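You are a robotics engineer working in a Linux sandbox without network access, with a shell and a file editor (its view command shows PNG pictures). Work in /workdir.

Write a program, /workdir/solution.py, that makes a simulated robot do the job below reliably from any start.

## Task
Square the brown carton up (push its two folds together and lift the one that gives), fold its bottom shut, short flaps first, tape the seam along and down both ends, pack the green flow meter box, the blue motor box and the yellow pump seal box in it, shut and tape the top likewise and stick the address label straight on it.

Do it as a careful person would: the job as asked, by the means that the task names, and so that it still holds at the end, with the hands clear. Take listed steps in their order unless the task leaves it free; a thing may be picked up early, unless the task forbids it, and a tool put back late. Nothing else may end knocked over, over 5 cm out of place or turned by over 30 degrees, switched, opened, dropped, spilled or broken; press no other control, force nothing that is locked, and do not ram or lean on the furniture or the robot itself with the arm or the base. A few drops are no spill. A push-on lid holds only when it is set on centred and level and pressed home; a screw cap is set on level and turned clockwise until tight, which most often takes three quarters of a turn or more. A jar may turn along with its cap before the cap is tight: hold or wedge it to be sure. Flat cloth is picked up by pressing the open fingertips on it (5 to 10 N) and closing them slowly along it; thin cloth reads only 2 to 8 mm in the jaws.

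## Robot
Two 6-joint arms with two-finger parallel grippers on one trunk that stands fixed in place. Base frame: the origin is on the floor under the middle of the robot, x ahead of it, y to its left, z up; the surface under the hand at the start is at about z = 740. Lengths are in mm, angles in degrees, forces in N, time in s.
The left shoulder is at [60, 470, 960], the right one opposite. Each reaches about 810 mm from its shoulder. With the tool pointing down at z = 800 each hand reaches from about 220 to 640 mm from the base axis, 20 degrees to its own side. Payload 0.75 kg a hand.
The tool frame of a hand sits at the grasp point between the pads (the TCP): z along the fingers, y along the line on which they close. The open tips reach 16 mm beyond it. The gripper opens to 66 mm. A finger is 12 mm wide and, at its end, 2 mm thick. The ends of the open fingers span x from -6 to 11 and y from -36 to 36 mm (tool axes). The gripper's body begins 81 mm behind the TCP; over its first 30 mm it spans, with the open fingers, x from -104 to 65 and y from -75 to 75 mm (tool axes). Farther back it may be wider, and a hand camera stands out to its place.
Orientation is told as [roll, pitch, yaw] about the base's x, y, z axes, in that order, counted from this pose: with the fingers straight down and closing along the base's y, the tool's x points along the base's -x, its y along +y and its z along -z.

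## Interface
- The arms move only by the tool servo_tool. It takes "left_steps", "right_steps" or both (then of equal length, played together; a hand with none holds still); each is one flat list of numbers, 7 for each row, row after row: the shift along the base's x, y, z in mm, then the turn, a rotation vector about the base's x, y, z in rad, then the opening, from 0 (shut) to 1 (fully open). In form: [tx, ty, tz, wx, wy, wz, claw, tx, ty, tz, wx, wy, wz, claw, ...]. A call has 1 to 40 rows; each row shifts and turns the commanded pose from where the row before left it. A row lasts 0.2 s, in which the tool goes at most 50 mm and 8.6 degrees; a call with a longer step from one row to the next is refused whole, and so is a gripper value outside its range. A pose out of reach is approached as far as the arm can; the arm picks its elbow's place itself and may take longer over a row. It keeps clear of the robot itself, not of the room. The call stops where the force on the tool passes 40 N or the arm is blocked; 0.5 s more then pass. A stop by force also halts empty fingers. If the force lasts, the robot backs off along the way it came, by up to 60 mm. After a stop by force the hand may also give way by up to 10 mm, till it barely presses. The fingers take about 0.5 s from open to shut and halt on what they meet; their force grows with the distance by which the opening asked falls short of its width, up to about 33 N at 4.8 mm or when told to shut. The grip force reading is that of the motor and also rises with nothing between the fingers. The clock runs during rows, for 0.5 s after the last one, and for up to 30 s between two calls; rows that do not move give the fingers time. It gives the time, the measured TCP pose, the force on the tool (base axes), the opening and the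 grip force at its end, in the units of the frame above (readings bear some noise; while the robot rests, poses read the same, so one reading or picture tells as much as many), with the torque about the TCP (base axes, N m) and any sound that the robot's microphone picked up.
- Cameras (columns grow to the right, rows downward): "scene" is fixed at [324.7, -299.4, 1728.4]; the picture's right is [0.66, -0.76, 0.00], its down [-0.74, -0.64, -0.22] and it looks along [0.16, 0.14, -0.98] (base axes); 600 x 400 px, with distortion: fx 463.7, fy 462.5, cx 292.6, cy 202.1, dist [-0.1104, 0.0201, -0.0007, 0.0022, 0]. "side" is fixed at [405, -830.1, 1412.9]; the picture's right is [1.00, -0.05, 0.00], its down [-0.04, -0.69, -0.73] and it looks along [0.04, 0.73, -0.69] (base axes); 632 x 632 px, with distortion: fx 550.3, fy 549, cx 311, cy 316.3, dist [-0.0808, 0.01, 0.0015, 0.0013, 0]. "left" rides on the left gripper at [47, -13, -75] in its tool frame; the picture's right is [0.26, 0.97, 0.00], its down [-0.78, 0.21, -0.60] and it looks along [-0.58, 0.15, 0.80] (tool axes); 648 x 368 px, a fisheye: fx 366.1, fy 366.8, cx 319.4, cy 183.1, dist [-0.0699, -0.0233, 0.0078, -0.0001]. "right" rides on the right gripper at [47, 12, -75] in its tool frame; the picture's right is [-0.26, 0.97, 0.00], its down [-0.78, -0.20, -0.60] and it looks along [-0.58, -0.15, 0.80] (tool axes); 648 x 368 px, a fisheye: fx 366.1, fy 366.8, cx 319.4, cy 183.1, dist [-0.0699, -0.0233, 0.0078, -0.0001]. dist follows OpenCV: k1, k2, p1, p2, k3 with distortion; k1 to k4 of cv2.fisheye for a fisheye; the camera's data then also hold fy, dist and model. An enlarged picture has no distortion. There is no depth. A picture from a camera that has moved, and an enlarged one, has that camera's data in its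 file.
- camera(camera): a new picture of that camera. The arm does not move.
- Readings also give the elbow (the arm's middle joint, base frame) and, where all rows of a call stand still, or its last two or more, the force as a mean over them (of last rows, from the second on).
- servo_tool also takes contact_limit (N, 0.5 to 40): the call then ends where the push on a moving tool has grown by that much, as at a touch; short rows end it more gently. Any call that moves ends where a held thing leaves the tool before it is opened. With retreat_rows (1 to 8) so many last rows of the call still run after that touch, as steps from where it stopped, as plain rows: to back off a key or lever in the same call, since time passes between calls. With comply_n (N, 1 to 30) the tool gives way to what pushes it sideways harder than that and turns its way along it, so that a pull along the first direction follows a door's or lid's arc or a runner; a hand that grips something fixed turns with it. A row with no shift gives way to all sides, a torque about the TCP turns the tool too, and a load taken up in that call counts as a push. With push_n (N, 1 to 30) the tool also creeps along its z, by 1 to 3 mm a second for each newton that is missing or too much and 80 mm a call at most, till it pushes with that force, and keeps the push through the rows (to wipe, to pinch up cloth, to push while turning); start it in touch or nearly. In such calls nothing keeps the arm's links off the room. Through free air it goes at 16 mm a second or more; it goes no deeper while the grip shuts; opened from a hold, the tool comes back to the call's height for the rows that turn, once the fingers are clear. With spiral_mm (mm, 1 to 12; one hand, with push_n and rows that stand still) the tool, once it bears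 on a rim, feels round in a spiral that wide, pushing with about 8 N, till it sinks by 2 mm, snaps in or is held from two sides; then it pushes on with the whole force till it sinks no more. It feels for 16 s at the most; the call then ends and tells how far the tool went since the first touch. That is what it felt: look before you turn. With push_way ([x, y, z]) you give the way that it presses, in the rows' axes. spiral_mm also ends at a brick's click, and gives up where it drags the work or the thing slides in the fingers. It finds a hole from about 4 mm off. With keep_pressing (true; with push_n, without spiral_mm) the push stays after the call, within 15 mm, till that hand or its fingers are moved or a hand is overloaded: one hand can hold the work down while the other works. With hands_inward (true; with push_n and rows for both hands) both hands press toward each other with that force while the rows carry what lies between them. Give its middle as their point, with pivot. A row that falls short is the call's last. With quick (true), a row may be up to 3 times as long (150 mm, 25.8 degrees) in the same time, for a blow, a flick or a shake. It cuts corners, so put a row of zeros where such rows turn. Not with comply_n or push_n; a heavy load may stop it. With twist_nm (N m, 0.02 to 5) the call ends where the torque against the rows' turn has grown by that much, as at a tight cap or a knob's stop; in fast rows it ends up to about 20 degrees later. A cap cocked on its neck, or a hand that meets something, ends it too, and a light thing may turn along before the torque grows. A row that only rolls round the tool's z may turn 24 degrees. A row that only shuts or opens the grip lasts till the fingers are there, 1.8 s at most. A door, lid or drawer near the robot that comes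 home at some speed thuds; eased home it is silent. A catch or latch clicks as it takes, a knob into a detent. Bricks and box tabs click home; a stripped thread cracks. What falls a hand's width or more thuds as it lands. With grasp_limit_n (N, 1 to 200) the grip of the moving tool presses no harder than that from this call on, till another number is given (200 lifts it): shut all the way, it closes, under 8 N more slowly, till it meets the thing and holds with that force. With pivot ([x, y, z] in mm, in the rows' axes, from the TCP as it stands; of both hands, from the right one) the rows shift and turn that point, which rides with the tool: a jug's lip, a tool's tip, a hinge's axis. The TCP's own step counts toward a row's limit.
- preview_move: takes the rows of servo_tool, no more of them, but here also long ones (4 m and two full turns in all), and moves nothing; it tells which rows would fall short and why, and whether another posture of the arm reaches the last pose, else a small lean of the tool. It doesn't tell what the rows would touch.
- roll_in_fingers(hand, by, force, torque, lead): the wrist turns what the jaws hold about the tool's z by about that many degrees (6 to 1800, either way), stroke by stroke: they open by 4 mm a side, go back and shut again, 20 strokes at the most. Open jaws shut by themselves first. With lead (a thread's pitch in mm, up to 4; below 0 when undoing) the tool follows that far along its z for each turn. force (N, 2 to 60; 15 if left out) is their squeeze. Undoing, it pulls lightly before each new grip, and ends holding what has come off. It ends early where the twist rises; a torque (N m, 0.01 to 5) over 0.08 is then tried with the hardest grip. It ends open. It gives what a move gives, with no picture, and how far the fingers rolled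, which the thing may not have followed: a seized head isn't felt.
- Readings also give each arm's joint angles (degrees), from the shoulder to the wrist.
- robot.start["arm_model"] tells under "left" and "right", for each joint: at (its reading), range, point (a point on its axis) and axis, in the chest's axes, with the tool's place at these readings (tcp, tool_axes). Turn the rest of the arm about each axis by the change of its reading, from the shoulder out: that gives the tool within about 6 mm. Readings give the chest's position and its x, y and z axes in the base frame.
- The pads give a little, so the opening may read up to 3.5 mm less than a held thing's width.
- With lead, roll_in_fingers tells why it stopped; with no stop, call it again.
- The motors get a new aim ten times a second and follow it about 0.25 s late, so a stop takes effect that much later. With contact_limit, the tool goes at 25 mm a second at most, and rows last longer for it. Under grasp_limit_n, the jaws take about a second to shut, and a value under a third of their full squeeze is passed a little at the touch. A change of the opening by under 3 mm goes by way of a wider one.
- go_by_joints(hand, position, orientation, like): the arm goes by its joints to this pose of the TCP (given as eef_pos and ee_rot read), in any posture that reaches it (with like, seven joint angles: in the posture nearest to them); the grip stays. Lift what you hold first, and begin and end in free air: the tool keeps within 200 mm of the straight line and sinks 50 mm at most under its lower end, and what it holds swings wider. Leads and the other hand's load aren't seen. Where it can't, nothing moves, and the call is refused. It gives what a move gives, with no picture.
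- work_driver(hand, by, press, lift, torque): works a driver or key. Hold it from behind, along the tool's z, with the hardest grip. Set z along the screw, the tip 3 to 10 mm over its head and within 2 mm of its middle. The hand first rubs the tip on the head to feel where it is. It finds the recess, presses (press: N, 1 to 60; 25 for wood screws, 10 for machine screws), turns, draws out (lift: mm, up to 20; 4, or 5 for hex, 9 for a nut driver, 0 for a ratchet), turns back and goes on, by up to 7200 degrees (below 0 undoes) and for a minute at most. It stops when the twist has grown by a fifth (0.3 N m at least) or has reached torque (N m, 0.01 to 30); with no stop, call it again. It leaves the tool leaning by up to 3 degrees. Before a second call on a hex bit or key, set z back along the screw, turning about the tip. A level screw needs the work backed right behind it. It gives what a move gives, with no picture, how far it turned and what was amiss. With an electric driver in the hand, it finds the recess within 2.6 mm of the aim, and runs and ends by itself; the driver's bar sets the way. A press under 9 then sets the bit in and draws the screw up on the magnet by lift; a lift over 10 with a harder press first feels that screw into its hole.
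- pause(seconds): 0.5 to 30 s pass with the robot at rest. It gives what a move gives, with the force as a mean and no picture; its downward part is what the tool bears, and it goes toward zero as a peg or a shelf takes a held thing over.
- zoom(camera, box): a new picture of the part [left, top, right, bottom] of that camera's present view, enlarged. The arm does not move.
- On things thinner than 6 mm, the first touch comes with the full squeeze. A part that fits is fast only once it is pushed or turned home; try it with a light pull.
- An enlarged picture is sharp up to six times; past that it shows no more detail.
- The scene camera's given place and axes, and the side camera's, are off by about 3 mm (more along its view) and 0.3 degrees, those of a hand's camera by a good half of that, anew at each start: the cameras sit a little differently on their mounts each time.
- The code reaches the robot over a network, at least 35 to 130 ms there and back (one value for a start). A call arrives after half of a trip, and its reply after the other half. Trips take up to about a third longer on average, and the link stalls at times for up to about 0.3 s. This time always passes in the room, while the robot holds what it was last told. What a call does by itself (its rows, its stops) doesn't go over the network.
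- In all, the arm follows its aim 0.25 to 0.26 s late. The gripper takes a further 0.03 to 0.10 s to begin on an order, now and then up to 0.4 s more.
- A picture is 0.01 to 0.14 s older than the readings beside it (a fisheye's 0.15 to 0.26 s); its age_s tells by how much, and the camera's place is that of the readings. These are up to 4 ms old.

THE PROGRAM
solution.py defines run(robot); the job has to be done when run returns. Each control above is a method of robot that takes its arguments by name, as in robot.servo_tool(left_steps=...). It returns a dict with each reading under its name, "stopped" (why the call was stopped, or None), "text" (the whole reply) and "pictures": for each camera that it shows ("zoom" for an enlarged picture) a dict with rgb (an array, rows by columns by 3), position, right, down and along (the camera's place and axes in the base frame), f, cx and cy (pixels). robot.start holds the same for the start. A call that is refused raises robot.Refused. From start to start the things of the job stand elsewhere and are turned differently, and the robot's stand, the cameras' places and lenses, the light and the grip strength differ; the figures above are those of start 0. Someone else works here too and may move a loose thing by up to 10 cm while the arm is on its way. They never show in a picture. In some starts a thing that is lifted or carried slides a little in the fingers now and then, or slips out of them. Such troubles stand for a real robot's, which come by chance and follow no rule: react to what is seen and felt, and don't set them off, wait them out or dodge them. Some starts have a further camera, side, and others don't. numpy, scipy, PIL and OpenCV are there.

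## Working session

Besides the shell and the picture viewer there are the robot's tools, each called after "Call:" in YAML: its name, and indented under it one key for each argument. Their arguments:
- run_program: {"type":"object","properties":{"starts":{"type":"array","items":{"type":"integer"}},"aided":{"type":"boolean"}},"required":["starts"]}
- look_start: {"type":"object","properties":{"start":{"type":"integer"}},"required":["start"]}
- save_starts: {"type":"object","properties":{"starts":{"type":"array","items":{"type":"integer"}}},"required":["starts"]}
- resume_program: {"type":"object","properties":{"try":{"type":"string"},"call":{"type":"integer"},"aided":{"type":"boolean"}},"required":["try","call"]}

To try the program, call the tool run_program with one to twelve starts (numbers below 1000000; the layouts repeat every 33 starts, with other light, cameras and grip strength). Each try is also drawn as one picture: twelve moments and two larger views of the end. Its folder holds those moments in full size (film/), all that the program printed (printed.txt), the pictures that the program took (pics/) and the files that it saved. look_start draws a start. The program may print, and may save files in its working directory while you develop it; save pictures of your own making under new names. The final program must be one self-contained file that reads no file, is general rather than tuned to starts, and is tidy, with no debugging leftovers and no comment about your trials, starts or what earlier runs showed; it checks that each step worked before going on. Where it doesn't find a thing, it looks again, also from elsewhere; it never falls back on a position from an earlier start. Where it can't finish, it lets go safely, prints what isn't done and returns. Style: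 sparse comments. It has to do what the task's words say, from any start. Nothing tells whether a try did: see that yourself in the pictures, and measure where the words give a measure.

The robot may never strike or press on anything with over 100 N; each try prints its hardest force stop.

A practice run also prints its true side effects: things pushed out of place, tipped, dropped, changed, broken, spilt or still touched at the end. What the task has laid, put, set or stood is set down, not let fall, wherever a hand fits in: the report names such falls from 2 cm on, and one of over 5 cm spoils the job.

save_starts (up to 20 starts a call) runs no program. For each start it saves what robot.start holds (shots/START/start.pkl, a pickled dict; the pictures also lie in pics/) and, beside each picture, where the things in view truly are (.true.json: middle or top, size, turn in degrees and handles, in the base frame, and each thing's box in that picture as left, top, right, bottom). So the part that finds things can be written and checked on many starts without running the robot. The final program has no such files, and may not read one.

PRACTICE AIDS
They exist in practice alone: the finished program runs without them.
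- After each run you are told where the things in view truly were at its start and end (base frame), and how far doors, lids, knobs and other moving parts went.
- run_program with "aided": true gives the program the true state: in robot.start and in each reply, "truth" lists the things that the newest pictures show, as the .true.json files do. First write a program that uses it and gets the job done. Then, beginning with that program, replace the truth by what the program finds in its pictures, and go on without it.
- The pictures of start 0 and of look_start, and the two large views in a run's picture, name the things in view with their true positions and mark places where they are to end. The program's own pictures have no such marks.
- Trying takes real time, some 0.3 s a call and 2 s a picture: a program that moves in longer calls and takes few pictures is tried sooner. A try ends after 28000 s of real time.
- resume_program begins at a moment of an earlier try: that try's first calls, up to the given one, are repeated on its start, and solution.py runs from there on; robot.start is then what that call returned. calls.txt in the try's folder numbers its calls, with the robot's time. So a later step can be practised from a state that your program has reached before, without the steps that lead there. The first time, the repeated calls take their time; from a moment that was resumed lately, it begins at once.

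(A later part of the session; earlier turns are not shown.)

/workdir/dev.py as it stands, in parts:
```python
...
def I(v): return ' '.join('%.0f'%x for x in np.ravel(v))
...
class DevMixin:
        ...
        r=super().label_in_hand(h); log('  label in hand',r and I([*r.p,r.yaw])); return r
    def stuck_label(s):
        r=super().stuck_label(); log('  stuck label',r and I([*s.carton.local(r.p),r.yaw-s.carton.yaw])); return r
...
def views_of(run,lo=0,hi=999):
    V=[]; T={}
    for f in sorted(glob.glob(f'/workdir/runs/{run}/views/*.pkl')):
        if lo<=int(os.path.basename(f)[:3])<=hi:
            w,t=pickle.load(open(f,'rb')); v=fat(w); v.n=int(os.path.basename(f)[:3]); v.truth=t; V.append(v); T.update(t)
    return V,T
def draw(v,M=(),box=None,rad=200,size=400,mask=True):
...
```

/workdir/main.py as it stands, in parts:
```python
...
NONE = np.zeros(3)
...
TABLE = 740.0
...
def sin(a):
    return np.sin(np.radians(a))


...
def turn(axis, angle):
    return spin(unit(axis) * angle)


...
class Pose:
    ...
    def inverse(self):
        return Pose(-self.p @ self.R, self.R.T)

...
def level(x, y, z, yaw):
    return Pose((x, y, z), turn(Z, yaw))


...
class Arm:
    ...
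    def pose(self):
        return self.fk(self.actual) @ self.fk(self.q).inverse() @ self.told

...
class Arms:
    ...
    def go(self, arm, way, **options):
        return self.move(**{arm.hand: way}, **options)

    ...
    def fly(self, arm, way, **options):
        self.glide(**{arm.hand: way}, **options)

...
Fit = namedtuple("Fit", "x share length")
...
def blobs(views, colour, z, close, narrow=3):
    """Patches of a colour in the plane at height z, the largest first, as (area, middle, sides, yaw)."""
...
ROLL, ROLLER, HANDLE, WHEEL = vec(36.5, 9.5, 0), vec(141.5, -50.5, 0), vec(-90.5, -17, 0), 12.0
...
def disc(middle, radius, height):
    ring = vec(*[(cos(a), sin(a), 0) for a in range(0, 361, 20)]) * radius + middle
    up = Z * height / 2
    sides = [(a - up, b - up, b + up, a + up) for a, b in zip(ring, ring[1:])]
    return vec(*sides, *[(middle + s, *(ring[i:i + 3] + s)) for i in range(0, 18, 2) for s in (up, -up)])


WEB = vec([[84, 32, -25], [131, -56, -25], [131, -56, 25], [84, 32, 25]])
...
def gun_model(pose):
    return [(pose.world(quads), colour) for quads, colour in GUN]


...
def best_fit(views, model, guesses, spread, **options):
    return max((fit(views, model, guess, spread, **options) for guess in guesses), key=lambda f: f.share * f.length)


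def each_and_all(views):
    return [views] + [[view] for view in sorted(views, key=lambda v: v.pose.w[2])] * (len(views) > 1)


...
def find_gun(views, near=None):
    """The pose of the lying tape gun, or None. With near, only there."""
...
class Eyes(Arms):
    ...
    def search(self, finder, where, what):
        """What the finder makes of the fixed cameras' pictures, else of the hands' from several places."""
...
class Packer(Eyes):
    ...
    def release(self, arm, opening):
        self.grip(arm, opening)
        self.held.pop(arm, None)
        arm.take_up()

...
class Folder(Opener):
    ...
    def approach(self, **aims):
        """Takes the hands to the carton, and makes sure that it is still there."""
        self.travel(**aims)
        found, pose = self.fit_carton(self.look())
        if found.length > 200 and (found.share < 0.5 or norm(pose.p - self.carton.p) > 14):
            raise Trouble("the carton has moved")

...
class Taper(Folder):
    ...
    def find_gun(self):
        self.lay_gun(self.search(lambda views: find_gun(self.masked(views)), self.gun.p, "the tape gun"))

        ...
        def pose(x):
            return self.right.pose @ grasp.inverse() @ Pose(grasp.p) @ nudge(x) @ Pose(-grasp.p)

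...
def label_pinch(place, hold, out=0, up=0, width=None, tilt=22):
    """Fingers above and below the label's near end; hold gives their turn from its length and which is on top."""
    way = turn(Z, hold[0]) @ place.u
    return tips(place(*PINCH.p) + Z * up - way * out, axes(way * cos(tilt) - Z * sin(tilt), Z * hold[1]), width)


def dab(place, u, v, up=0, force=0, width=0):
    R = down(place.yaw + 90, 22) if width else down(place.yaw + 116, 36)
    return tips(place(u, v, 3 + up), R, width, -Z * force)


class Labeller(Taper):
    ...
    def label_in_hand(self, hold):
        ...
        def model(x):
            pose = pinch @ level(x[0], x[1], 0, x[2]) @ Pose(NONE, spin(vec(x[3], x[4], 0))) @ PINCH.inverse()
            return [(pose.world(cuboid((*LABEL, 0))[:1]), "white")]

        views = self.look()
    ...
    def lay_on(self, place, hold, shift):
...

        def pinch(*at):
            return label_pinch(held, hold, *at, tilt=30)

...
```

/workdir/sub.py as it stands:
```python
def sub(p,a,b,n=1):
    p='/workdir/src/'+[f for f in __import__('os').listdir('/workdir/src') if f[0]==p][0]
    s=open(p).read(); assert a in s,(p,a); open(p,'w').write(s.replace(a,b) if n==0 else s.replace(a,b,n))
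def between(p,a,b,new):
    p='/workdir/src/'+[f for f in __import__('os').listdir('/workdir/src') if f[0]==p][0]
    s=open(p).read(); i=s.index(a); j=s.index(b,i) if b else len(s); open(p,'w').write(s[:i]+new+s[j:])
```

```bash
cd /workdir; cat > t62.py <<'E'
import glob,re,sys
for run in sys.argv[1:]:
  for f in sorted(glob.glob(f'runs/{run}_*/log.txt')):
    L=[l for l in open(f) if 'LB' in l and re.search('take_label|stick_label|lay_on',l)]
    if not L: continue
    o=[]; last=None
    for l in L[:12]:
        k=l.split()[2]; lb=re.search(r'LB (\S+) (\S+) (\S+) y(\S+) t(\d+)',l); e=re.search(r'([LR]) (\S+ \S+ \S+) e (\S+ \S+ \S+) r\d+ w(\d+) f(\d+)',l)
        s=f"{e[1]}{e[2].split()[2]}{int(e[3].split()[2]):+d} f{e[5]} z{lb[3]} t{lb[5]}"
        if k==last: o[-1]=s
        else: o.append(s)
        last=k
    print(f[5:-8][:12].ljust(12),' | '.join(o[:8]))
E
./py t62.py 080 081 082 083; cat d1.txt | tail
```

```text
080_start0   L846+1 f13 z827 t30 | L911+2 f6 z892 t30 | L911-1 f2 z881 t40 | L878+0 f5 z863 t21 | L864+0 f5 z855 t5 | R884+2 f3 z855 t4 | R864-1 f7 z855 t7 | L867-8 f8 z850 t5
080_start13  L846+0 f11 z822 t29 | L911+1 f6 z887 t31 | L911+1 f11 z881 t39 | L878-1 f5 z860 t17 | L864+0 f4 z854 t0 | R884+1 f5 z853 t0 | R864-1 f8 z853 t0 | L867-6 f12 z850 t0
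080_start17  L846+2 f10 z824 t29 | L911+2 f8 z887 t31 | L911+0 f10 z880 t40 | L878+3 f4 z864 t20 | L864+2 f5 z857 t7 | R884-1 f11 z856 t6 | R864-3 f9 z856 t5 | L867-2 f10 z853 t3
080_start2   L846+1 f14 z824 t30 | L911+3 f6 z891 t29 | L911-1 f3 z879 t41 | L878+2 f4 z863 t21 | L864+3 f4 z856 t7 | R884-2 f11 z856 t6 | R864-2 f6 z855 t8 | L867-4 f7 z851 t10
080_start20  L846+0 f12 z821 t30 | L911+0 f8 z886 t29 | L911+0 f4 z879 t39 | L878+0 f5 z860 t17 | L864+1 f5 z854 t1 | R884+0 f4 z853 t2 | R864+1 f9 z853 t0 | L867-4 f13 z850 t0
080_start23  L846+1 f11 z822 t31 | L911+3 f7 z890 t29 | L911+1 f6 z883 t38 | L878+4 f5 z863 t22 | L864+3 f5 z856 t8 | R884+1 f5 z856 t7 | R864-2 f7 z856 t9 | L867-3 f5 z852 t10
080_start6   L846+0 f11 z822 t30 | L911+1 f6 z888 t30 | L911+1 f10 z882 t39 | L878+0 f4 z861 t18 | L864+0 f5 z854 t1 | R884+1 f5 z854 t0 | R864-1 f10 z853 t0 | L867-4 f11 z850 t0
080_start8   L846+2 f9 z824 t30 | L911+2 f7 z889 t30 | L911+0 f11 z880 t40 | L878-1 f5 z860 t17 | L864-1 f5 z853 t3 | R884+2 f5 z853 t0 | R864+0 f9 z853 t0 | L867-4 f14 z851 t0
080_start9   L847-12 f6 z821 t5 | L912-14 f5 z869 t29 | L911+1 f12 z876 t39 | L878+0 f4 z858 t14 | L864+3 f6 z853 t0 | R884+2 f3 z852 t0 | R864-4 f9 z852 t0 | L867-4 f13 z848 t0
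081_start1   L846-1 f11 z819 t30 | L931-1 f7 z904 t30 | L946+5 f12 z919 t40 | L911+0 f7 z878 t40 | L864+3 f4 z855 t2 | R884+2 f3 z855 t2 | R864-1 f7 z853 t0 | L867-1 f14 z851 t0
081_start12  L846-2 f12 z820 t29 | L931-1 f5 z905 t30 | L946+2 f11 z919 t40 | L911+0 f14 z882 t40 | L864+1 f5 z856 t6 | R884+0 f5 z855 t5 | R864-1 f9 z855 t7 | L867-5 f12 z851 t6
081_start15  L846-2 f11 z820 t29 | L931-1 f7 z904 t32 | L946+0 f13 z915 t40 | L911+1 f12 z881 t40 | L864+0 f5 z854 t1 | R884+1 f4 z854 t0 | R864-3 f8 z853 t0 | L867-5 f11 z851 t0
081_start19  L846+0 f11 z835 t22 | L931+3 f7 z916 t27 | L946-1 f13 z922 t36
082_start16  L846+1 f9 z825 t30 | L931+2 f8 z910 t30 | L946+1 f9 z916 t39 | L911-1 f4 z879 t39 | L864+1 f5 z856 t6 | R884-1 f5 z856 t6 | R864-1 f8 z855 t5 | L867-4 f12 z851 t0
082_start22  L846+3 f11 z836 t21 | L931+3 f7 z915 t27 | L946+2 f11 z923 t36 | L911-1 f10 z884 t37 | L864+4 f5 z861 t23 | R884+0 f5 z861 t23 | R864+1 f9 z861 t23 | L867-2 f12 z857 t16
082_start25  L846-1 f12 z821 t32 | L931-2 f7 z906 t30 | L946+3 f13 z920 t39 | L911-1 f11 z881 t41 | L864+0 f6 z857 t8 | R884-1 f6 z856 t7 | R864-1 f9 z856 t7 | L867-5 f10 z851 t4
082_start26  L846+1 f10 z835 t21 | L931+2 f6 z912 t27 | L946+0 f12 z920 t37 | L911+1 f12 z886 t37 | L864+0 f4 z860 t22 | R884+2 f4 z859 t21 | R864+1 f13 z859 t20 | L867-2 f12 z855 t11
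082_start27  L846-1 f11 z820 t29 | L931+0 f7 z906 t30 | L946+0 f14 z914 t39 | L911+2 f12 z880 t40 | L864+2 f4 z855 t2 | R884+2 f6 z854 t1 | R864-2 f9 z853 t0 | L867-2 f14 z852 t0
082_start29  L846-2 f11 z817 t33 | L931-1 f8 z905 t30 | L946-1 f13 z913 t40 | L911+1 f13 z880 t39 | L864+3 f6 z856 t7 | R884+0 f8 z856 t6 | R864-2 f10 z856 t6 | L867-2 f14 z853 t5
082_start31  L846-2 f12 z820 t29 | L931-1 f7 z905 t29 | L946+0 f6 z913 t39 | L911-1 f13 z877 t40 | L864+2 f5 z854 t1 | R884+1 f4 z854 t1 | R864-2 f10 z853 t0 | L867-3 f14 z850 t0
082_start32  L846+0 f11 z821 t30 | L931+0 f6 z907 t30 | L946+2 f13 z917 t39 | L911+0 f11 z880 t40 | L864+0 f5 z854 t0 | R884-1 f4 z854 t1 | R864-1 f7 z853 t0 | L867-5 f12 z850 t0
082_start7   L846+1 f10 z821 t29 | L931+0 f6 z904 t30 | L946+2 f12 z913 t40 | L911-2 f12 z875 t39 | L864+5 f5 z855 t2 | R884+0 f12 z854 t1 | R864+0 f11 z853 t0 | L867+1 f12 z851 t0
083_start102 L846+1 f10 z824 t30 | L931+1 f6 z909 t30 | L946+2 f14 z918 t39 | L911-1 f15 z879 t40 | L864+2 f4 z856 t5 | R884-1 f5 z855 t5 | R864-3 f8 z855 t8 | L867+0 f13 z853 t10
083_start109 L846+0 f10 z822 t30 | L931+0 f7 z907 t30 | L946-1 f14 z914 t40 | L911-3 f10 z877 t40 | L864+4 f5 z856 t8 | R884+2 f5 z856 t7 | R864-3 f8 z856 t9 | L867+0 f12 z853 t10
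083_start110 L846+0 f11 z823 t30 | L931+1 f7 z908 t30 | L946+2 f12 z917 t39 | L911+1 f15 z882 t39 | L864+6 f4 z857 t12 | R884+1 f5 z857 t11 | R864+0 f11 z857 t14 | L867+3 f10 z855 t13
083_start113 L846-3 f15 z833 t20 | L931-2 f6 z909 t27 | L946+1 f12 z921 t37 | L911+0 f13 z885 t37 | L864+1 f5 z860 t21 | R884+2 f4 z860 t21 | R864+0 f11 z859 t21 | L867-3 f14 z855 t11
083_start117 L846+2 f10 z823 t31 | L931+2 f7 z908 t30 | L946+1 f13 z916 t39 | L911+0 f9 z880 t40 | L864+0 f5 z854 t0 | R884-1 f4 z854 t1 | R864-3 f7 z853 t0 | L867-4 f12 z851 t0
083_start120 L846+0 f11 z835 t22 | L931+1 f7 z914 t26 | L946+4 f12 z927 t35 | L911+0 f12 z886 t37 | L864-1 f5 z859 t25 | R884+0 f6 z859 t24 | R864-1 f11 z859 t24 | L867-5 f14 z855 t10
083_start123 L846-2 f10 z834 t22 | L931-2 f8 z912 t27 | L946+1 f14 z925 t36 | L911+1 f13 z889 t38 | L864+0 f5 z864 t42 | R884+3 f12 z863 t45 | R864+19 f31 z860 t38 | L867-8 f1 z854 t1
083_start129 L846+0 f12 z834 t21 | L931+1 f6 z911 t27 | L946+4 f9 z923 t36 | L911+0 f12 z883 t38 | L864+1 f6 z859 t21 | R884+1 f5 z859 t21 | R864+5 f13 z859 t21 | L867-5 f12 z854 t12
083_start130 L846+2 f13 z825 t29 | L931+4 f5 z910 t31 | L946-1 f11 z914 t39 | L911+1 f11 z881 t39 | L864+0 f5 z855 t6 | R884+0 f4 z855 t6 | R864-1 f7 z855 t5 | L867-4 f12 z851 t1
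Traceback (most recent call last):
  File "/workdir/dry.py", line 101, in <module>
    print(k,f'{s.t:.0f}s',I([*op.p[:2],op.yaw,s.unease(op)]),s.picks[:150],'=>',end);
                                              ~~~~~~~~^^^^
  File "/workdir/main.py", line 1289, in unease
    gaps = [self.flat_room(base), leaning.gap(self.things["label"].points()) / 2 + 14,
                                              ~~~~~~~~~~~^^^^^^^^^
KeyError: 'label'
```

```bash
cd /workdir; cat > ed4.py <<'E'
from sub import *
between('j','''        def pinch(*at):
            return label_pinch(held''','''    def stuck_label''','''        askew = sin(hold[0])

        def pinch(out, up, width=None):
            return label_pinch(held, hold, out, up + 4 * abs(askew), width, 30 - 15 * abs(askew))

        def pin(*how):
            return dab(place, 25, 22 * askew, *how)

        back = 12 - 7 * abs(askew)
        self.approach(right=dab(place, 30, -60, 70))
        self.fly(left, pinch(-back, 55), within=2)
        self.go(left, [pinch(-0.8 * back, 42), pinch(-0.25 * back, 22), pinch(0, 8)], speed=35)
        self.fly(right, [pin(50), pin(20)], within=3)
        self.go(right, [pin(), pin(0, 5)], speed=40)
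        self.go(left, pinch(0, 11, 10))
        self.release(left, 10)
        self.go(left, pinch(30, 14), speed=30)
        self.fly(left, pinch(70, 50))
        self.fly(right, pin(30))

''')
sub('j','''PINCH.inverse()

        askew''','''PINCH.inverse()
        askew''')
E
./py ed4.py; ./mk; sed -i 's/,s.unease(op)\])/])/' dry.py; (S=1 N=4 ./py -u dry.py 19 > d1.txt 2>&1 &) ; cat src/c_sight.py; sed -n 1,75p src/d_things.py; grep -n "red tape gun" runs/082_start3/printed.txt | head -2; ./py - <<'E'
from dev import *
V,T=views_of('082_start3',240,400); print(T['red tape gun'],[(v.n,v.name) for v in V][:14])
E
```

```text
# ---------------------------------------------------------------- pictures

# hue, its tolerance, and the strengths of colour between which a pixel begins to count and counts fully
COLOURS = {"brown": (-58, 15, 0, 0.37), "tape": (-59, 12, 0.44, 0.68), "yellow": (-82, 13, 0, 0.8),
           "green": (-147, 28, 0, 0.7), "blue": (133, 25, 0, 0.55), "red": (-6, 22, 0, 0.75)}
RIM = np.linspace(0, 1, 11)[:, None]
Fit = namedtuple("Fit", "x share length")


def camera_pose(picture):
    return Pose(picture["position"], axes(vec(*picture["along"]), vec(*picture["down"])))


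def ramp(value, low, high):
    return np.clip((value - low) / (high - low), 0, 1)


def sample(image, uv):
    uv = uv.astype(np.float32)
    return cv2.remap(image, uv[..., 0], uv[..., 1], cv2.INTER_LINEAR, borderValue=np.nan)


def grey_of(rgb):
    """The colour cast and the brightness of the grey that fills most of a picture."""
    p = rgb.reshape(-1, 3)[::7] + 8.0
    tint, cast = np.log(p[:, ::2] / p[:, 1:2]), np.zeros(2)
    for radius in (0.2, 0.12, 0.08, 0.05):
        grey = (p[:, 1] > 50) & (p.max(1) < 250) & (np.linalg.norm(tint - cast, axis=1) < radius)
        if grey.sum() < 50:
            return cast, np.median(p[:, 1])
        cast = np.median(tint[grey], 0)
    return cast, np.percentile(p[grey, 1], 60)


class View:
    def __init__(self, name, picture, grey=None):
        self.name, self.data, self.told = name, picture, camera_pose(picture)
        self.pose, self.grey, self.maps = self.told, grey or grey_of(picture["rgb"]), {}
        p = cv2.GaussianBlur(picture["rgb"].astype(np.float32), (0, 0), 0.7) + 8
        tint = np.log(p[..., ::2] / p[..., 1:2]) - self.grey[0]
        self.hue, self.strength = np.degrees(np.arctan2(tint[..., 1], tint[..., 0])), np.linalg.norm(tint, axis=-1)
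        self.redness, self.light = tint[..., 0].astype(np.float32), (p[..., 1] / self.grey[1]).astype(np.float32)
        self.clear = np.ones_like(self.light)

    def map(self, colour):
        if colour not in self.maps:
            if colour == "white":
                m = ramp(self.light, 1.1, 1.7) * ramp(self.strength, 0.3, 0.15)
            else:
                hue, tolerance, low, high = COLOURS[colour]
                m = ramp(self.strength, low, high) * ramp(np.abs(wrap(self.hue - hue)), tolerance + 4, tolerance - 4)
            if colour in BOXES:
                printed = np.maximum(m, self.map("white") * cv2.dilate(m, np.ones((25, 25))))
                m = cv2.morphologyEx(printed, cv2.MORPH_CLOSE, np.ones((5, 5)))
            self.maps[colour] = m.astype(np.float32)
        return self.maps[colour]

    def project(self, points, pose=None):
        q, d = (pose or self.pose).local(points), self.data
        r = np.hypot(q[..., 0], q[..., 1]) + 1e-9
        angle = np.arctan2(r, q[..., 2])
        if d.get("model") == "fisheye":
            t = np.minimum(angle, 1.25)
            out = t * np.polyval([*d["dist"][::-1], 1], t * t) + angle - t
        else:
            out = np.tan(np.minimum(angle, 1.0))
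        x, y = q[..., 0] / r * out, q[..., 1] / r * out
        if d.get("model") == "radial":
            k1, k2, p1, p2, k3 = d["dist"]
            s = np.polyval([k3, k2, k1, 1], out ** 2)
            x, y = (x * s + 2 * p1 * x * y + p2 * (out ** 2 + 2 * x * x),
                    y * s + 2 * p2 * x * y + p1 * (out ** 2 + 2 * y * y))
        return np.stack([d["cx"] + d["f"] * x, d["cy"] + d.get("fy", d["f"]) * y], -1)

    def hide(self, points):
        points = points[self.pose.local(points)[:, 2] > 15]
        if len(points) > 2:
            hull = cv2.convexHull(self.project(points).astype(np.int32))
            cv2.fillConvexPoly(self.clear, hull, 0)
            cv2.polylines(self.clear, [hull], True, 0, 5)

    def of(self, image, points):
        """The image's values at these points; nan where they are not in sight."""
        uv = self.project(points)
        return np.where(sample(self.clear, uv) > 0.5, sample(image, uv), np.nan)

    def at(self, colour, points):
        return self.of(self.map(colour), points)


def seen(views, colour, points):
    values = np.array([view.at(colour, points) for view in views])
    count = np.isfinite(values).sum(0)
    return np.where(count > 0, np.nansum(values, 0) / np.maximum(count, 1), np.nan)


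def grid(xs, ys, z):
    return np.stack(np.meshgrid(xs, ys, [z], indexing="ij"), -1)[:, :, 0].astype(float)


def blobs(views, colour, z, close, narrow=3):
    """Patches of a colour in the plane at height z, the largest first, as (area, middle, sides, yaw)."""
    points = grid(np.arange(190, 730, 3), np.arange(-850, 520, 3), z)
    mask = (np.nan_to_num(seen(views, colour, points)) > 0.55).astype(np.uint8)
    mask = cv2.morphologyEx(mask, cv2.MORPH_CLOSE, np.ones((close, close), np.uint8))
    mask = cv2.morphologyEx(mask, cv2.MORPH_OPEN, np.ones((narrow, narrow), np.uint8))
    found = []
    for contour in cv2.findContours(mask, cv2.RETR_EXTERNAL, cv2.CHAIN_APPROX_NONE)[0]:
        middle, sides, yaw = cv2.minAreaRect(points[contour[:, 0, 1], contour[:, 0, 0], :2].astype(np.float32))
        found.append((cv2.contourArea(contour) * 9, middle, sorted(sides)[::-1], yaw + 90 * (sides[1] > sides[0])))
    return sorted(found, reverse=True)


def rims(quads):
    return quads[:, :, None] * (1 - RIM) + np.roll(quads, -1, 1)[:, :, None] * RIM


def outline(view, pose, quads, colour, span):
    """Matches a model's outline with the nearest border of its colour, within span millimetres."""
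    points = rims(quads)
    uv = view.project(points, pose)
    mask = np.zeros_like(view.light)
    for polygon in uv.reshape(len(quads), -1, 2):
        cv2.fillPoly(mask, [(polygon * 8).astype(np.int32)], 1, shift=3)
    along = np.gradient(uv, axis=2)
    length = np.linalg.norm(along, axis=-1) + 1e-9
    normal = along[..., ::-1] * (1, -1) / length[..., None]
    normal *= np.sign(((uv - uv.mean((1, 2), keepdims=True)) * normal).sum(-1))[..., None]
    scale = np.linalg.norm(points - pose.p, axis=-1).ravel() / view.data["f"]
    uv, normal = uv.reshape(-1, 2), normal.reshape(-1, 2)
    across = uv[:, None] + normal[:, None] * vec(-2.5, 2.2)[:, None]
    inside, outside = sample(mask, across).T
    usable = (inside > 0.5) & (outside < 0.3) & (sample(view.clear, across).min(1) > 0.5)
    i = np.flatnonzero(usable & np.tile((RIM[:, 0] > 0) & (RIM[:, 0] < 1), len(quads) * 4))
    if not len(i):
        return None
    step, k = np.maximum(0.5, span / scale[i] / 12), np.arange(-12, 13)
    line = uv[i, None] + normal[i, None] * (np.arange(-16, 17) * step[:, None])[..., None]
    shade = sample(view.map(colour), line)
    drop = np.nan_to_num(sum(shade[:, 4 - j:29 - j] - shade[:, 4 + j:29 + j] for j in range(1, 5)) / 4)
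    drop = np.maximum(drop, 0) * (sample(view.clear, line)[:, 6:31] > 0.5)
    best = np.argmax(drop * (1 - (k / 17) ** 2), 1)
    top = drop[np.arange(len(i)), best]
    peak = np.maximum(drop - 0.6 * top[:, None], 0) * (np.abs(np.arange(25) - best[:, None]) < 4) + 1e-9 * (k == 0)
    border = uv[i] + normal[i] * (peak @ k / peak.sum(1) * step)[:, None]
    return i, normal[i] * scale[i, None], border, ramp(top, 0.2, 0.45), length.ravel()[i] * scale[i]


def fit(views, model, guess, spread, spans=(24, 16, 10, 6, 4, 4), placed=lambda x, view: view.pose):
    """Adjusts x until the outlines of model(x), a list of (quads, colour), lie on those in the pictures."""
    n, blur = len(guess), np.eye(len(views)) * 0.5      # pixels by which colours may spread in each picture
    guess, spread, state = np.array(guess, float), np.array(spread, float), np.zeros(n + len(views))
    for span in spans:
        trials = guess + (state[:n] + np.eye(n + 1, n, -1) * 0.02) * spread
        models = [[(rims(quads).reshape(-1, 3), quads, colour) for quads, colour in model(t)] for t in trials]
        matches = []
        for view, spreading in zip(views, blur):
            poses = [placed(t, view) for t in trials]
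            for part, (_, quads, colour) in enumerate(models[0]):
                match = outline(view, poses[0], quads, colour, span)
                if match:
                    i, normal, border, weight, length = match
                    local = np.array([pose.local(m[part][0][i]) for pose, m in zip(poses, models)])
                    errors = ((view.project(local, Pose(NONE)) - border) * normal).sum(-1)
                    growth = np.outer(spreading, np.linalg.norm(normal, axis=1))
                    matches.append(np.vstack([errors[0] + state[n:] @ growth, weight, length,
                                              (errors[1:] - errors[0]) / 0.02, growth]))
        if not matches:
            return Fit(trials[0], 0.0, 0.0)
        (start, weight, length), slope = np.split(np.hstack(matches), [3])
        step, soft = np.zeros(len(state)), span / 3.5
        for _ in range(5):
            error = start + step @ slope
            weighted = slope * weight * length / 8 / (1 + (error / soft) ** 2) ** 2 / max(soft, 1.5) ** 2
            step = np.linalg.solve(weighted @ slope.T + np.eye(len(state)), -weighted @ start - state)
        state += step
    good = length @ ((weight > 0.3) & (np.abs(error) < 3))
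    return Fit(guess + state[:n] * spread, good / length.sum(), good)

# ---------------------------------------------------------------- the things

LONG, SHORT, CARD, FLAP = 105.0, 80.0, 3.5, 81.5     # half the inner length and width, thickness, flap length
LONG_HINGE, SHORT_HINGE = 50.5, 47.2                 # above the middle of the walls
TOP, END = LONG_HINGE + CARD, LONG + CARD            # the outer faces
FLAT = 2.3                                           # the angle between the walls of the flat carton
BOXES = {"green": (95.0, 48.0, 38.0), "yellow": (75.0, 52.0, 28.0), "blue": (50.0, 50.0, 40.0)}
LABEL, FEEDER_TOP = (100.0, 76.0), TABLE + 75
ROLL, ROLLER, HANDLE, WHEEL = vec(36.5, 9.5, 0), vec(141.5, -50.5, 0), vec(-90.5, -17, 0), 12.0
PLATFORM = Block(Pose((-115, 0, 700)), (600, 1400, 270))
BACK = Block(Pose((665, 0, TABLE), turn(Y, 20)) @ Pose((50, 0, 140)), (100, 2000, 280))
EDGE = 285.0                                         # the table begins no farther away than this
TABLE_TOP = Block(Pose((700, 0, TABLE - 100)), (1000, 3000, 200))


def carton(shear=0, upper=(0, 0, 0, 0), lower=(0, 0, 0, 0)):
    """Outer faces about the middle of the walls. Flaps, inward from upright: +v, far, -v, near; None leaves one out."""
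    side = vec(sin(shear), cos(shear), 0) * SHORT
    corners = [side - X * LONG, side + X * LONG, X * LONG - side, -X * LONG - side]
    quads = []
    for i, (a, b) in enumerate(zip(corners, corners[1:] + corners[:1])):
        along = unit(b - a)
        out = np.cross(Z, along)
        hinge = SHORT_HINGE if i % 2 else LONG_HINGE
        quads.append(vec(a - Z * hinge, b - Z * hinge, b + Z * hinge, a + Z * hinge) + out * CARD)
        for up, angle in ((Z, upper[i]), (-Z, lower[i])):
            if angle is not None:
                flap, face = (up * cos(angle) - out * sin(angle)) * FLAP, out * cos(angle) + up * sin(angle)
                c, d = a + along * 2, b - along * 2
                quads.append(vec(c, d, d + flap, c + flap) + up * hinge + face * CARD)
    return np.array(quads)


def panels(pose, flaps, inward=False):
    """The walls and upper flaps as blocks, thickened away from the side on which the hand is."""
    blocks = []
    for quad in pose.world(carton(0, flaps, (None,) * 4)):
        along, up = quad[1] - quad[0], quad[3] - quad[0]
        R = axes(np.cross(along, up), up)
        blocks.append(Block(Pose(quad.mean(0) - R[:, 2] * (-20 if inward else 20 - CARD), R), (norm(along), norm(up), 40)))
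    return blocks


def lying(base, angle):
    """The middle of a carton that lies on the wall whose middle is over base, its bottom flaps toward -v."""
    return base @ Pose((SHORT * cos(angle), 0, CARD + SHORT * sin(angle)), turn(X, 90))


def disc(middle, radius, height):
    ring = vec(*[(cos(a), sin(a), 0) for a in range(0, 361, 20)]) * radius + middle
    up = Z * height / 2
    sides = [(a - up, b - up, b + up, a + up) for a, b in zip(ring, ring[1:])]
    return vec(*sides, *[(middle + s, *(ring[i:i + 3] + s)) for i in range(0, 18, 2) for s in (up, -up)])


WEB = vec([[84, 32, -25], [131, -56, -25], [131, -56, 25], [84, 32, 25]])
GUN = [(disc(ROLL + Z * 26, 36, 2), "red"), (cuboid((125, 24, 28), HANDLE), "red"),
       (np.vstack([disc(ROLL, 53, 50), disc(ROLLER, WHEEL, 50), WEB]), "tape")]


def gun_model(pose):
    return [(pose.world(quads), colour) for quads, colour in GUN]


def box_model(colour, size, x):
    return [(level(x[0], x[1], TABLE + size[2] / 2, x[2]).world(cuboid(size)), colour)]


def lying_model(x):
    return [(lying(level(x[0], x[1], TABLE, x[2]), x[3]).world(carton(90 - x[3])), "brown")]


def label_model(x):
    return [(level(*x).world(cuboid((*LABEL, 0))[:1]), "white")]
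{'name': 'red tape gun', 'centre': [688.0, -347.0, 789.0], 'size': [307.0, 125.0, 58.0], 'yaw': 106.0, 'tilt': 90, 'foot_top_z': [676.0, 903.0], 'handles': [[713.0, -437.0, 772.0]]} [(244, 'scene'), (245, 'side'), (250, 'scene'), (251, 'side'), (253, 'right'), (255, 'right'), (258, 'right'), (260, 'scene'), (261, 'side'), (263, 'left'), (265, 'left'), (267, 'left'), (269, 'scene'), (270, 'side')]
```

```bash
cd /workdir; sed -n '179,200p' src/c_sight.py; sed -n '75,150p' src/d_things.py; sed -n '1,112p' src/e_eyes.py; cat d1.txt
```

```text
    return Fit(guess + state[:n] * spread, good / length.sum(), good)
    return [(level(*x).world(cuboid((*LABEL, 0))[:1]), "white")]


def best_fit(views, model, guesses, spread, **options):
    return max((fit(views, model, guess, spread, **options) for guess in guesses), key=lambda f: f.share * f.length)


def each_and_all(views):
    return [views] + [[view] for view in sorted(views, key=lambda v: v.pose.w[2])] * (len(views) > 1)


def fit_box(views, colour, guesses, likely):
    """The box on whichever face fits best, and its fit."""
    a, b, c = BOXES[colour]
    fits = [(best_fit(views, lambda x: box_model(colour, size, x), guesses, (20, 20, 25)), size)
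            for size in ((a, b, c), (a, c, b), (b, c, a))]
    found, size = max(fits, key=lambda f: f[0].share + 0.2 * (f[1] == tuple(likely)))
    return Block(level(*found.x[:2], TABLE + size[2] / 2, found.x[2]), size), found


def find_box(views, colour, near=None):
    """The box as a Block, or None."""
    for some in each_and_all(views) * bool(near):
        found = fit(some, lambda x: box_model(colour, near.size, x), (*near.pose.p[:2], near.pose.yaw), (20, 20, 20))
        if found.share > 0.7 and found.length > 90:
            return Block(level(*found.x[:2], near.pose.p[2], found.x[2]), near.size)
    for some in each_and_all(views):
        for _, middle, _, yaw in [p for p in blobs(some, colour, TABLE + 25, 7) if 500 < p[0] < 14000][:2]:
            box, found = fit_box(some, colour, [(*middle, yaw + d) for d in range(0, 180, 30)], BOXES[colour])
            if found.share > 0.55 and found.length > 90:
                return box
    return None


def find_flat(views):
    """x, y, yaw and wall angle of the flat carton, or None."""
    for some in each_and_all(views):
        patches = [p for narrow in (3, 25) for p in blobs(some, "brown", TABLE + 8, 3, narrow)[:1] if p[0] > 25000]
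        for _, middle, _, yaw in patches:
            yaws = [wrap(yaw + d + 70, 180) - 70 for d in (0, -15, 15, 90)]
            guesses = [(middle[0] - 80 * cos(a), middle[1] - 80 * sin(a), a, FLAT) for a in yaws]
            found = best_fit(views, lying_model, guesses, (40, 40, 20, 0.5), spans=(50, 40, 30, 20, 12, 7, 4))
            if found.share > 0.55 and found.length > 450:
                return found.x
    return None


def brown_places(views, z, yaw):
    """Guesses of x, y and yaw from the large brown patches in each picture."""
    return [(*middle, yaw + d) for view in views for area, middle, _, _ in blobs([view], "brown", z, 3)[:1]
            for d in (0, -25, 25, -55, 55, 90) if area > 15000]


def find_gun(views, near=None):
    """The pose of the lying tape gun, or None. With near, only there."""
    for some in each_and_all(views):
        guesses = [(*near.p[:2], near.yaw)] if near else [
            (*(middle - (turn(Z, a) @ ROLL)[:2]), a) for area, middle, sides, _ in blobs(some, "red", TABLE + 56, 3)[:3]
            if area > 1500 and sides[0] < 100 for a in range(-180, 180, 15)]
        if guesses:
            found = best_fit(some, lambda x: gun_model(level(x[0], x[1], TABLE + 29, x[2])), guesses, (20, 20, 15))
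            pose = level(found.x[0], found.x[1], TABLE + 29, found.x[2])
            handle = seen(some, "red", pose.world(grid(np.arange(-140, -35, 10), [HANDLE[1]], 14)))
            if found.share > 0.45 and found.length > 200 and np.nansum(handle) > 2.5:
                return pose
    return None


def find_label(views):
    """The label on its feeder, with u pointing into the feeder, or None."""
    for some in each_and_all(views):
        for _, middle, _, yaw in [p for p in blobs(some, "white", FEEDER_TOP, 9) if 4000 < p[0] < 10500][:3]:
            found = best_fit(some, label_model, [(*middle, FEEDER_TOP, yaw + d) for d in (0, 90)], (15, 15, 0.5, 15))
            if found.share > 0.6 and found.length > 200:
                return level(*found.x[:3], wrap(found.x[3], 180))
    return None

# ---------------------------------------------------------------- looking and finding the way

class Eyes(Arms):
    def __init__(self, robot):
        super().__init__(robot)
        self.mounts = {name: np.zeros(6) for name in robot.start["pictures"]}
        self.greys = {}
        self.things = {}

    def placed(self, view, mount, error=None):
        if view.name not in HANDS:
            return view.told @ nudge(mount)
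        arm = getattr(self, view.name)
        return arm.fk(view.q + arm.bias(view.levers, error)) @ view.lens @ nudge(mount)

    def view(self, name):
        view = View(name, self.robot.camera(camera=name)["pictures"][name], self.greys.get(name))
        for arm in self.both:
            if arm.hand == name:
                view.q, view.levers, view.lens = arm.q, arm.levers(arm.q), arm.fk(arm.q).inverse() @ view.told
        view.pose = self.placed(view, self.mounts[name])
        for arm in self.both:
            tool, joints, _ = arm.chain(arm.actual)
            for part in fingers(arm.width) + BODY * (name != arm.hand):
                view.hide(tool.world(part))
            for ends in (joints[1:3], joints[2:4]) * (name != arm.hand):
                view.hide(np.vstack([cuboid((66, 66, 66), end).reshape(-1, 3) for end in ends]))
        return view

    def look(self, *arms):
        return [self.view(name) for name in [*sorted(set(self.mounts) - set(HANDS)), *(arm.hand for arm in arms)]]

    @staticmethod
    def steepest(views):
        return [max(views, key=lambda view: unit(view.pose.p - (430, -200, TABLE))[2])]

    def obstacles(self, *without):
        return [PLATFORM, BACK] + [block for name, block in self.things.items() if name not in without]

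    def room(self, arm, route, blocks):
        """The least gap that the hand keeps on its way through these joint angles."""
        cloud, gap = arm.cloud(), 1e3
        for q0, q1 in zip(route, route[1:]):
            for q in np.linspace(q0, q1, int(np.abs(q1 - q0).max() / 4) + 2)[1:]:
                gap = min(gap, clearance(arm.fk(q).world(cloud), blocks))
        return gap

    @staticmethod
    def fits(arm, pose, blocks, width=JAW, bend=1):
        """The gap that the hand has at this pose; far below zero where the arm does not reach."""
        q = arm.ik(pose, bend)
        if q is None or arm.stretch(pose) > REACH - 8 or abs(q[4]) < 15 or arm.slack(q) < 3:
            return -1e3
        return clearance(pose.world(arm.cloud(width)), blocks)

    def route(self, arm, goal, *without):
        """Joint angles that lead to the goal, over the things and clear of the other hand."""
        start, other = arm.joints, self.right if arm is self.left else self.left
        blocks = self.obstacles(*without) + [TABLE_TOP, Block(other.pose @ Pose((-28, 0, -110)), (190, 160, 250))]
        need = min(20, *(clearance(arm.fk(q).world(arm.cloud()), blocks) - 4 for q in (start, goal)))
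        ups = [[arm.ik(arm.lean(arm.fk(q) + Z * up), np.sign(q[4])) for up in (70, 130, 185, 240)] for q in (start, goal)]
        routes = [[]] + [[q] for pair in zip(*ups) for q in pair] + [list(pair) for pair in zip(*ups)]
        routes += [[a, REST * (1, 1, 1, 1, np.sign(goal[4]), 1), b] for a, b in zip(*ups)]
        best = None
        for via in (r for r in routes if all(q is not None for q in r)):
            gap = self.room(arm, [start] + via + [goal], blocks)
            if gap >= need:
                return via + [goal]
            best = max(best or (gap, via), (gap, via), key=lambda r: r[0])
        if best[0] < min(need, 0):
            raise Trouble("the %s hand has no free way to %s" % (arm.hand, arm.fk(goal).p.round()))
        return best[1] + [goal]

    def travel(self, left=None, right=None, without=(), **options):
        routes = {}
        for arm, aim in zip(self.both, (left, right)):
            if aim:
                goal = arm.ik(arm.lean(aim.pose, REACH), np.sign(arm.joints[4]))
                if goal is None:
                    raise Trouble("the %s hand cannot reach %s" % (arm.hand, aim.pose.p.round()))
                routes[arm] = self.route(arm, goal, *without)
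                arm.opening = arm.opening if aim.width is None else aim.width
        self.sweep(routes, **options)

    def send(self, arm, aim, *without, **options):
        self.travel(**{arm.hand: aim}, without=without, **options)

    def rest(self, *arms):
        routes = {arm: self.route(arm, REST) for arm in arms or self.both if np.abs(arm.joints - REST).max() > 4}
        if routes:
            self.sweep(routes)

    def outlooks(self, arm, target, count):
        """Postures on the arm's own side, as unlike as can be, in which its camera faces the target."""
        found = []
        for x, y, z, roll in itertools.product((230, 330, 430, 530), (100, 220, 340), (980, 1070, 1160),
                                               (-70, -35, 0, 35, 70)):
            eye = vec(x, -70 - arm.side * y, z)
            along = unit(target - eye)
            pose = Pose(eye, turn(along, roll) @ axes(along, -Z)) @ arm.lens.inverse()
            q, cloud = arm.ik(pose), pose.world(arm.cloud())
            if q is None or q[4] < 20 or np.abs(q[3::2]).max() > 115 or q[1] < -30 or norm(target - eye) > 560:
                continue
            own_side = (-arm.side * (cloud[:, 1] + 70)).min() > 25
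            if own_side and cloud[:, 2].min() > self.skyline() + 50 and cloud[:, 0].max() < 640:
                found.append(q)
        chosen = [arm.joints]
        while found and len(chosen) <= count:
            chosen.append(max(found, key=lambda q: min(norm((q - c) * (1.5, 1.5, 1.5, 1, 1, 0.5)) for c in chosen)))
        tour = chosen[:1]
        while len(tour) < len(chosen):
19 820s 419 -180 -79  Lb22>441,134 Rg22>315,152 Ry22>441,26 Ly22>531,188 slider [10] Rg22>449,-92 Lb22>315,152 [8] Rb30>378,-52 Ly22>315,170 [2] Ry30>408,-158 => ok
      put:1120 {'r-label': -5}
      put:1121 {'r-label': -3}
      put:1122 {'r-label': 2}
      pick:1114 {'l-label': -3}
```

```bash
cd /workdir; cat > ed4.py <<'E'
from sub import *
sub('d','''       (np.vstack([disc(ROLL, 53, 50), disc(ROLLER, WHEEL, 50), WEB]), "tape")]
''','''       (np.vstack([disc(ROLL, 53, 50), disc(ROLLER, WHEEL, 50), WEB]), "tape")]

# the gun on its wrong face, its back or its roller; how far and over which edge it is tipped toward its right face
Lie = namedtuple("Lie", "pose tip edge")
FALLEN = [Lie(Pose((0, 0, -2), turn(Y, -4) @ turn(X, 180)), 80, -62),
          Lie(Pose((0, 0, 20), turn(Y, -21) @ turn(X, -90)), 60, -29),
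          Lie(Pose((0, 0, 18), turn(Y, -6) @ turn(X, 90)), -60, 29)]
FLAT_GUN = Lie(Pose(NONE), 0, 0)
''')
sub('d','''def find_label(views):''','''def find_fallen_gun(views):
    """Where the gun lies and in which of its other ways, or None."""
    for some in each_and_all(views):
        fits = []
        for lie in FALLEN:
            handle = lie.pose(*HANDLE)
            for area, middle, sides, yaw in blobs(some, "red", TABLE + 35 + handle[2], 3)[:4]:
                if area > 1200 and sides[0] > 70:
                    guesses = [(*(middle - (turn(Z, a) @ handle)[:2]), a) for a in (yaw, yaw + 180)]
                    fits.append((best_fit(some, lambda x: gun_model(level(*x[:2], TABLE + 29, x[2]) @ lie.pose)[1:],
                                          guesses, (25, 25, 15), spans=(40, 24, 16, 10, 6, 4, 4)), lie))
        found, lie = max(fits, key=lambda f: f[0].share * f[0].length, default=(Fit(None, 0, 0), None))
        if found.share > 0.45 and found.length > 250:
            return level(*found.x[:2], TABLE + 29, found.x[2]), lie
    return None


def find_label(views):''')
E
./py ed4.py; ./mk; cat > t61.py <<'E'
from dev import *
import main
ims=[]
_bf=main.best_fit
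def bf(*a,**k):
    f=_bf(*a,**k); print('     ',I(f.x),'%.2f %.0f'%(f.share,f.length)); return f
main.best_fit=bf
for run,lo,hi in (('083_start104',535,543),('082_start3',250,258)):
    V,T=views_of(run,lo,hi); print(T['red tape gun'])
    for v in V:
        r=find_fallen_gun([v]); print(v.n,v.name,r and (I([*r[0].p[:2],r[0].yaw]),r[1].tip),'| normal',find_gun([v]) is not None)
        if r: ims.append(draw(v,gun_model(r[0]@r[1].pose)[1:],r[0].p,220,300))
ims+=[ims[0]*0]*(-len(ims)%4)
cv2.imwrite('v/a.png',np.vstack([np.hstack(ims[i:i+4]) for i in range(0,len(ims),4)]))
E
./py t61.py 2>&1 | awk '/^      /{ if ($NF>150) print; next} {print}'
```

```text
{'name': 'red tape gun', 'centre': [449.0, -770.0, 767.0], 'size': [307.0, 125.0, 58.0], 'yaw': 6.0, 'tilt': 176, 'foot_top_z': [727.0, 808.0], 'handles': [[354.0, -763.0, 761.0]]}
536 scene None | normal False
537 side None | normal False
      448 -774 7 0.73 728
      271 -724 159 0.36 429
      451 -753 10 0.53 514
539 right ('448 -774 7', 80) | normal False
      447 -773 6 0.68 1035
      275 -736 167 0.49 461
      445 -754 8 0.43 653
541 right ('447 -773 6', 80) | normal False
      449 -774 367 0.67 1003
      268 -703 149 0.25 342
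      445 -754 369 0.50 817
543 right ('449 -774 7', 80) | normal False
{'name': 'red tape gun', 'centre': [688.0, -347.0, 789.0], 'size': [307.0, 125.0, 58.0], 'yaw': 106.0, 'tilt': 90, 'foot_top_z': [676.0, 903.0], 'handles': [[713.0, -437.0, 772.0]]}
250 scene None | normal False
      720 -347 99 0.29 521
      704 -348 98 0.34 522
      703 -341 98 0.28 477
251 side None | normal False
253 right None | normal False
255 right None | normal False
258 right None | normal False
```

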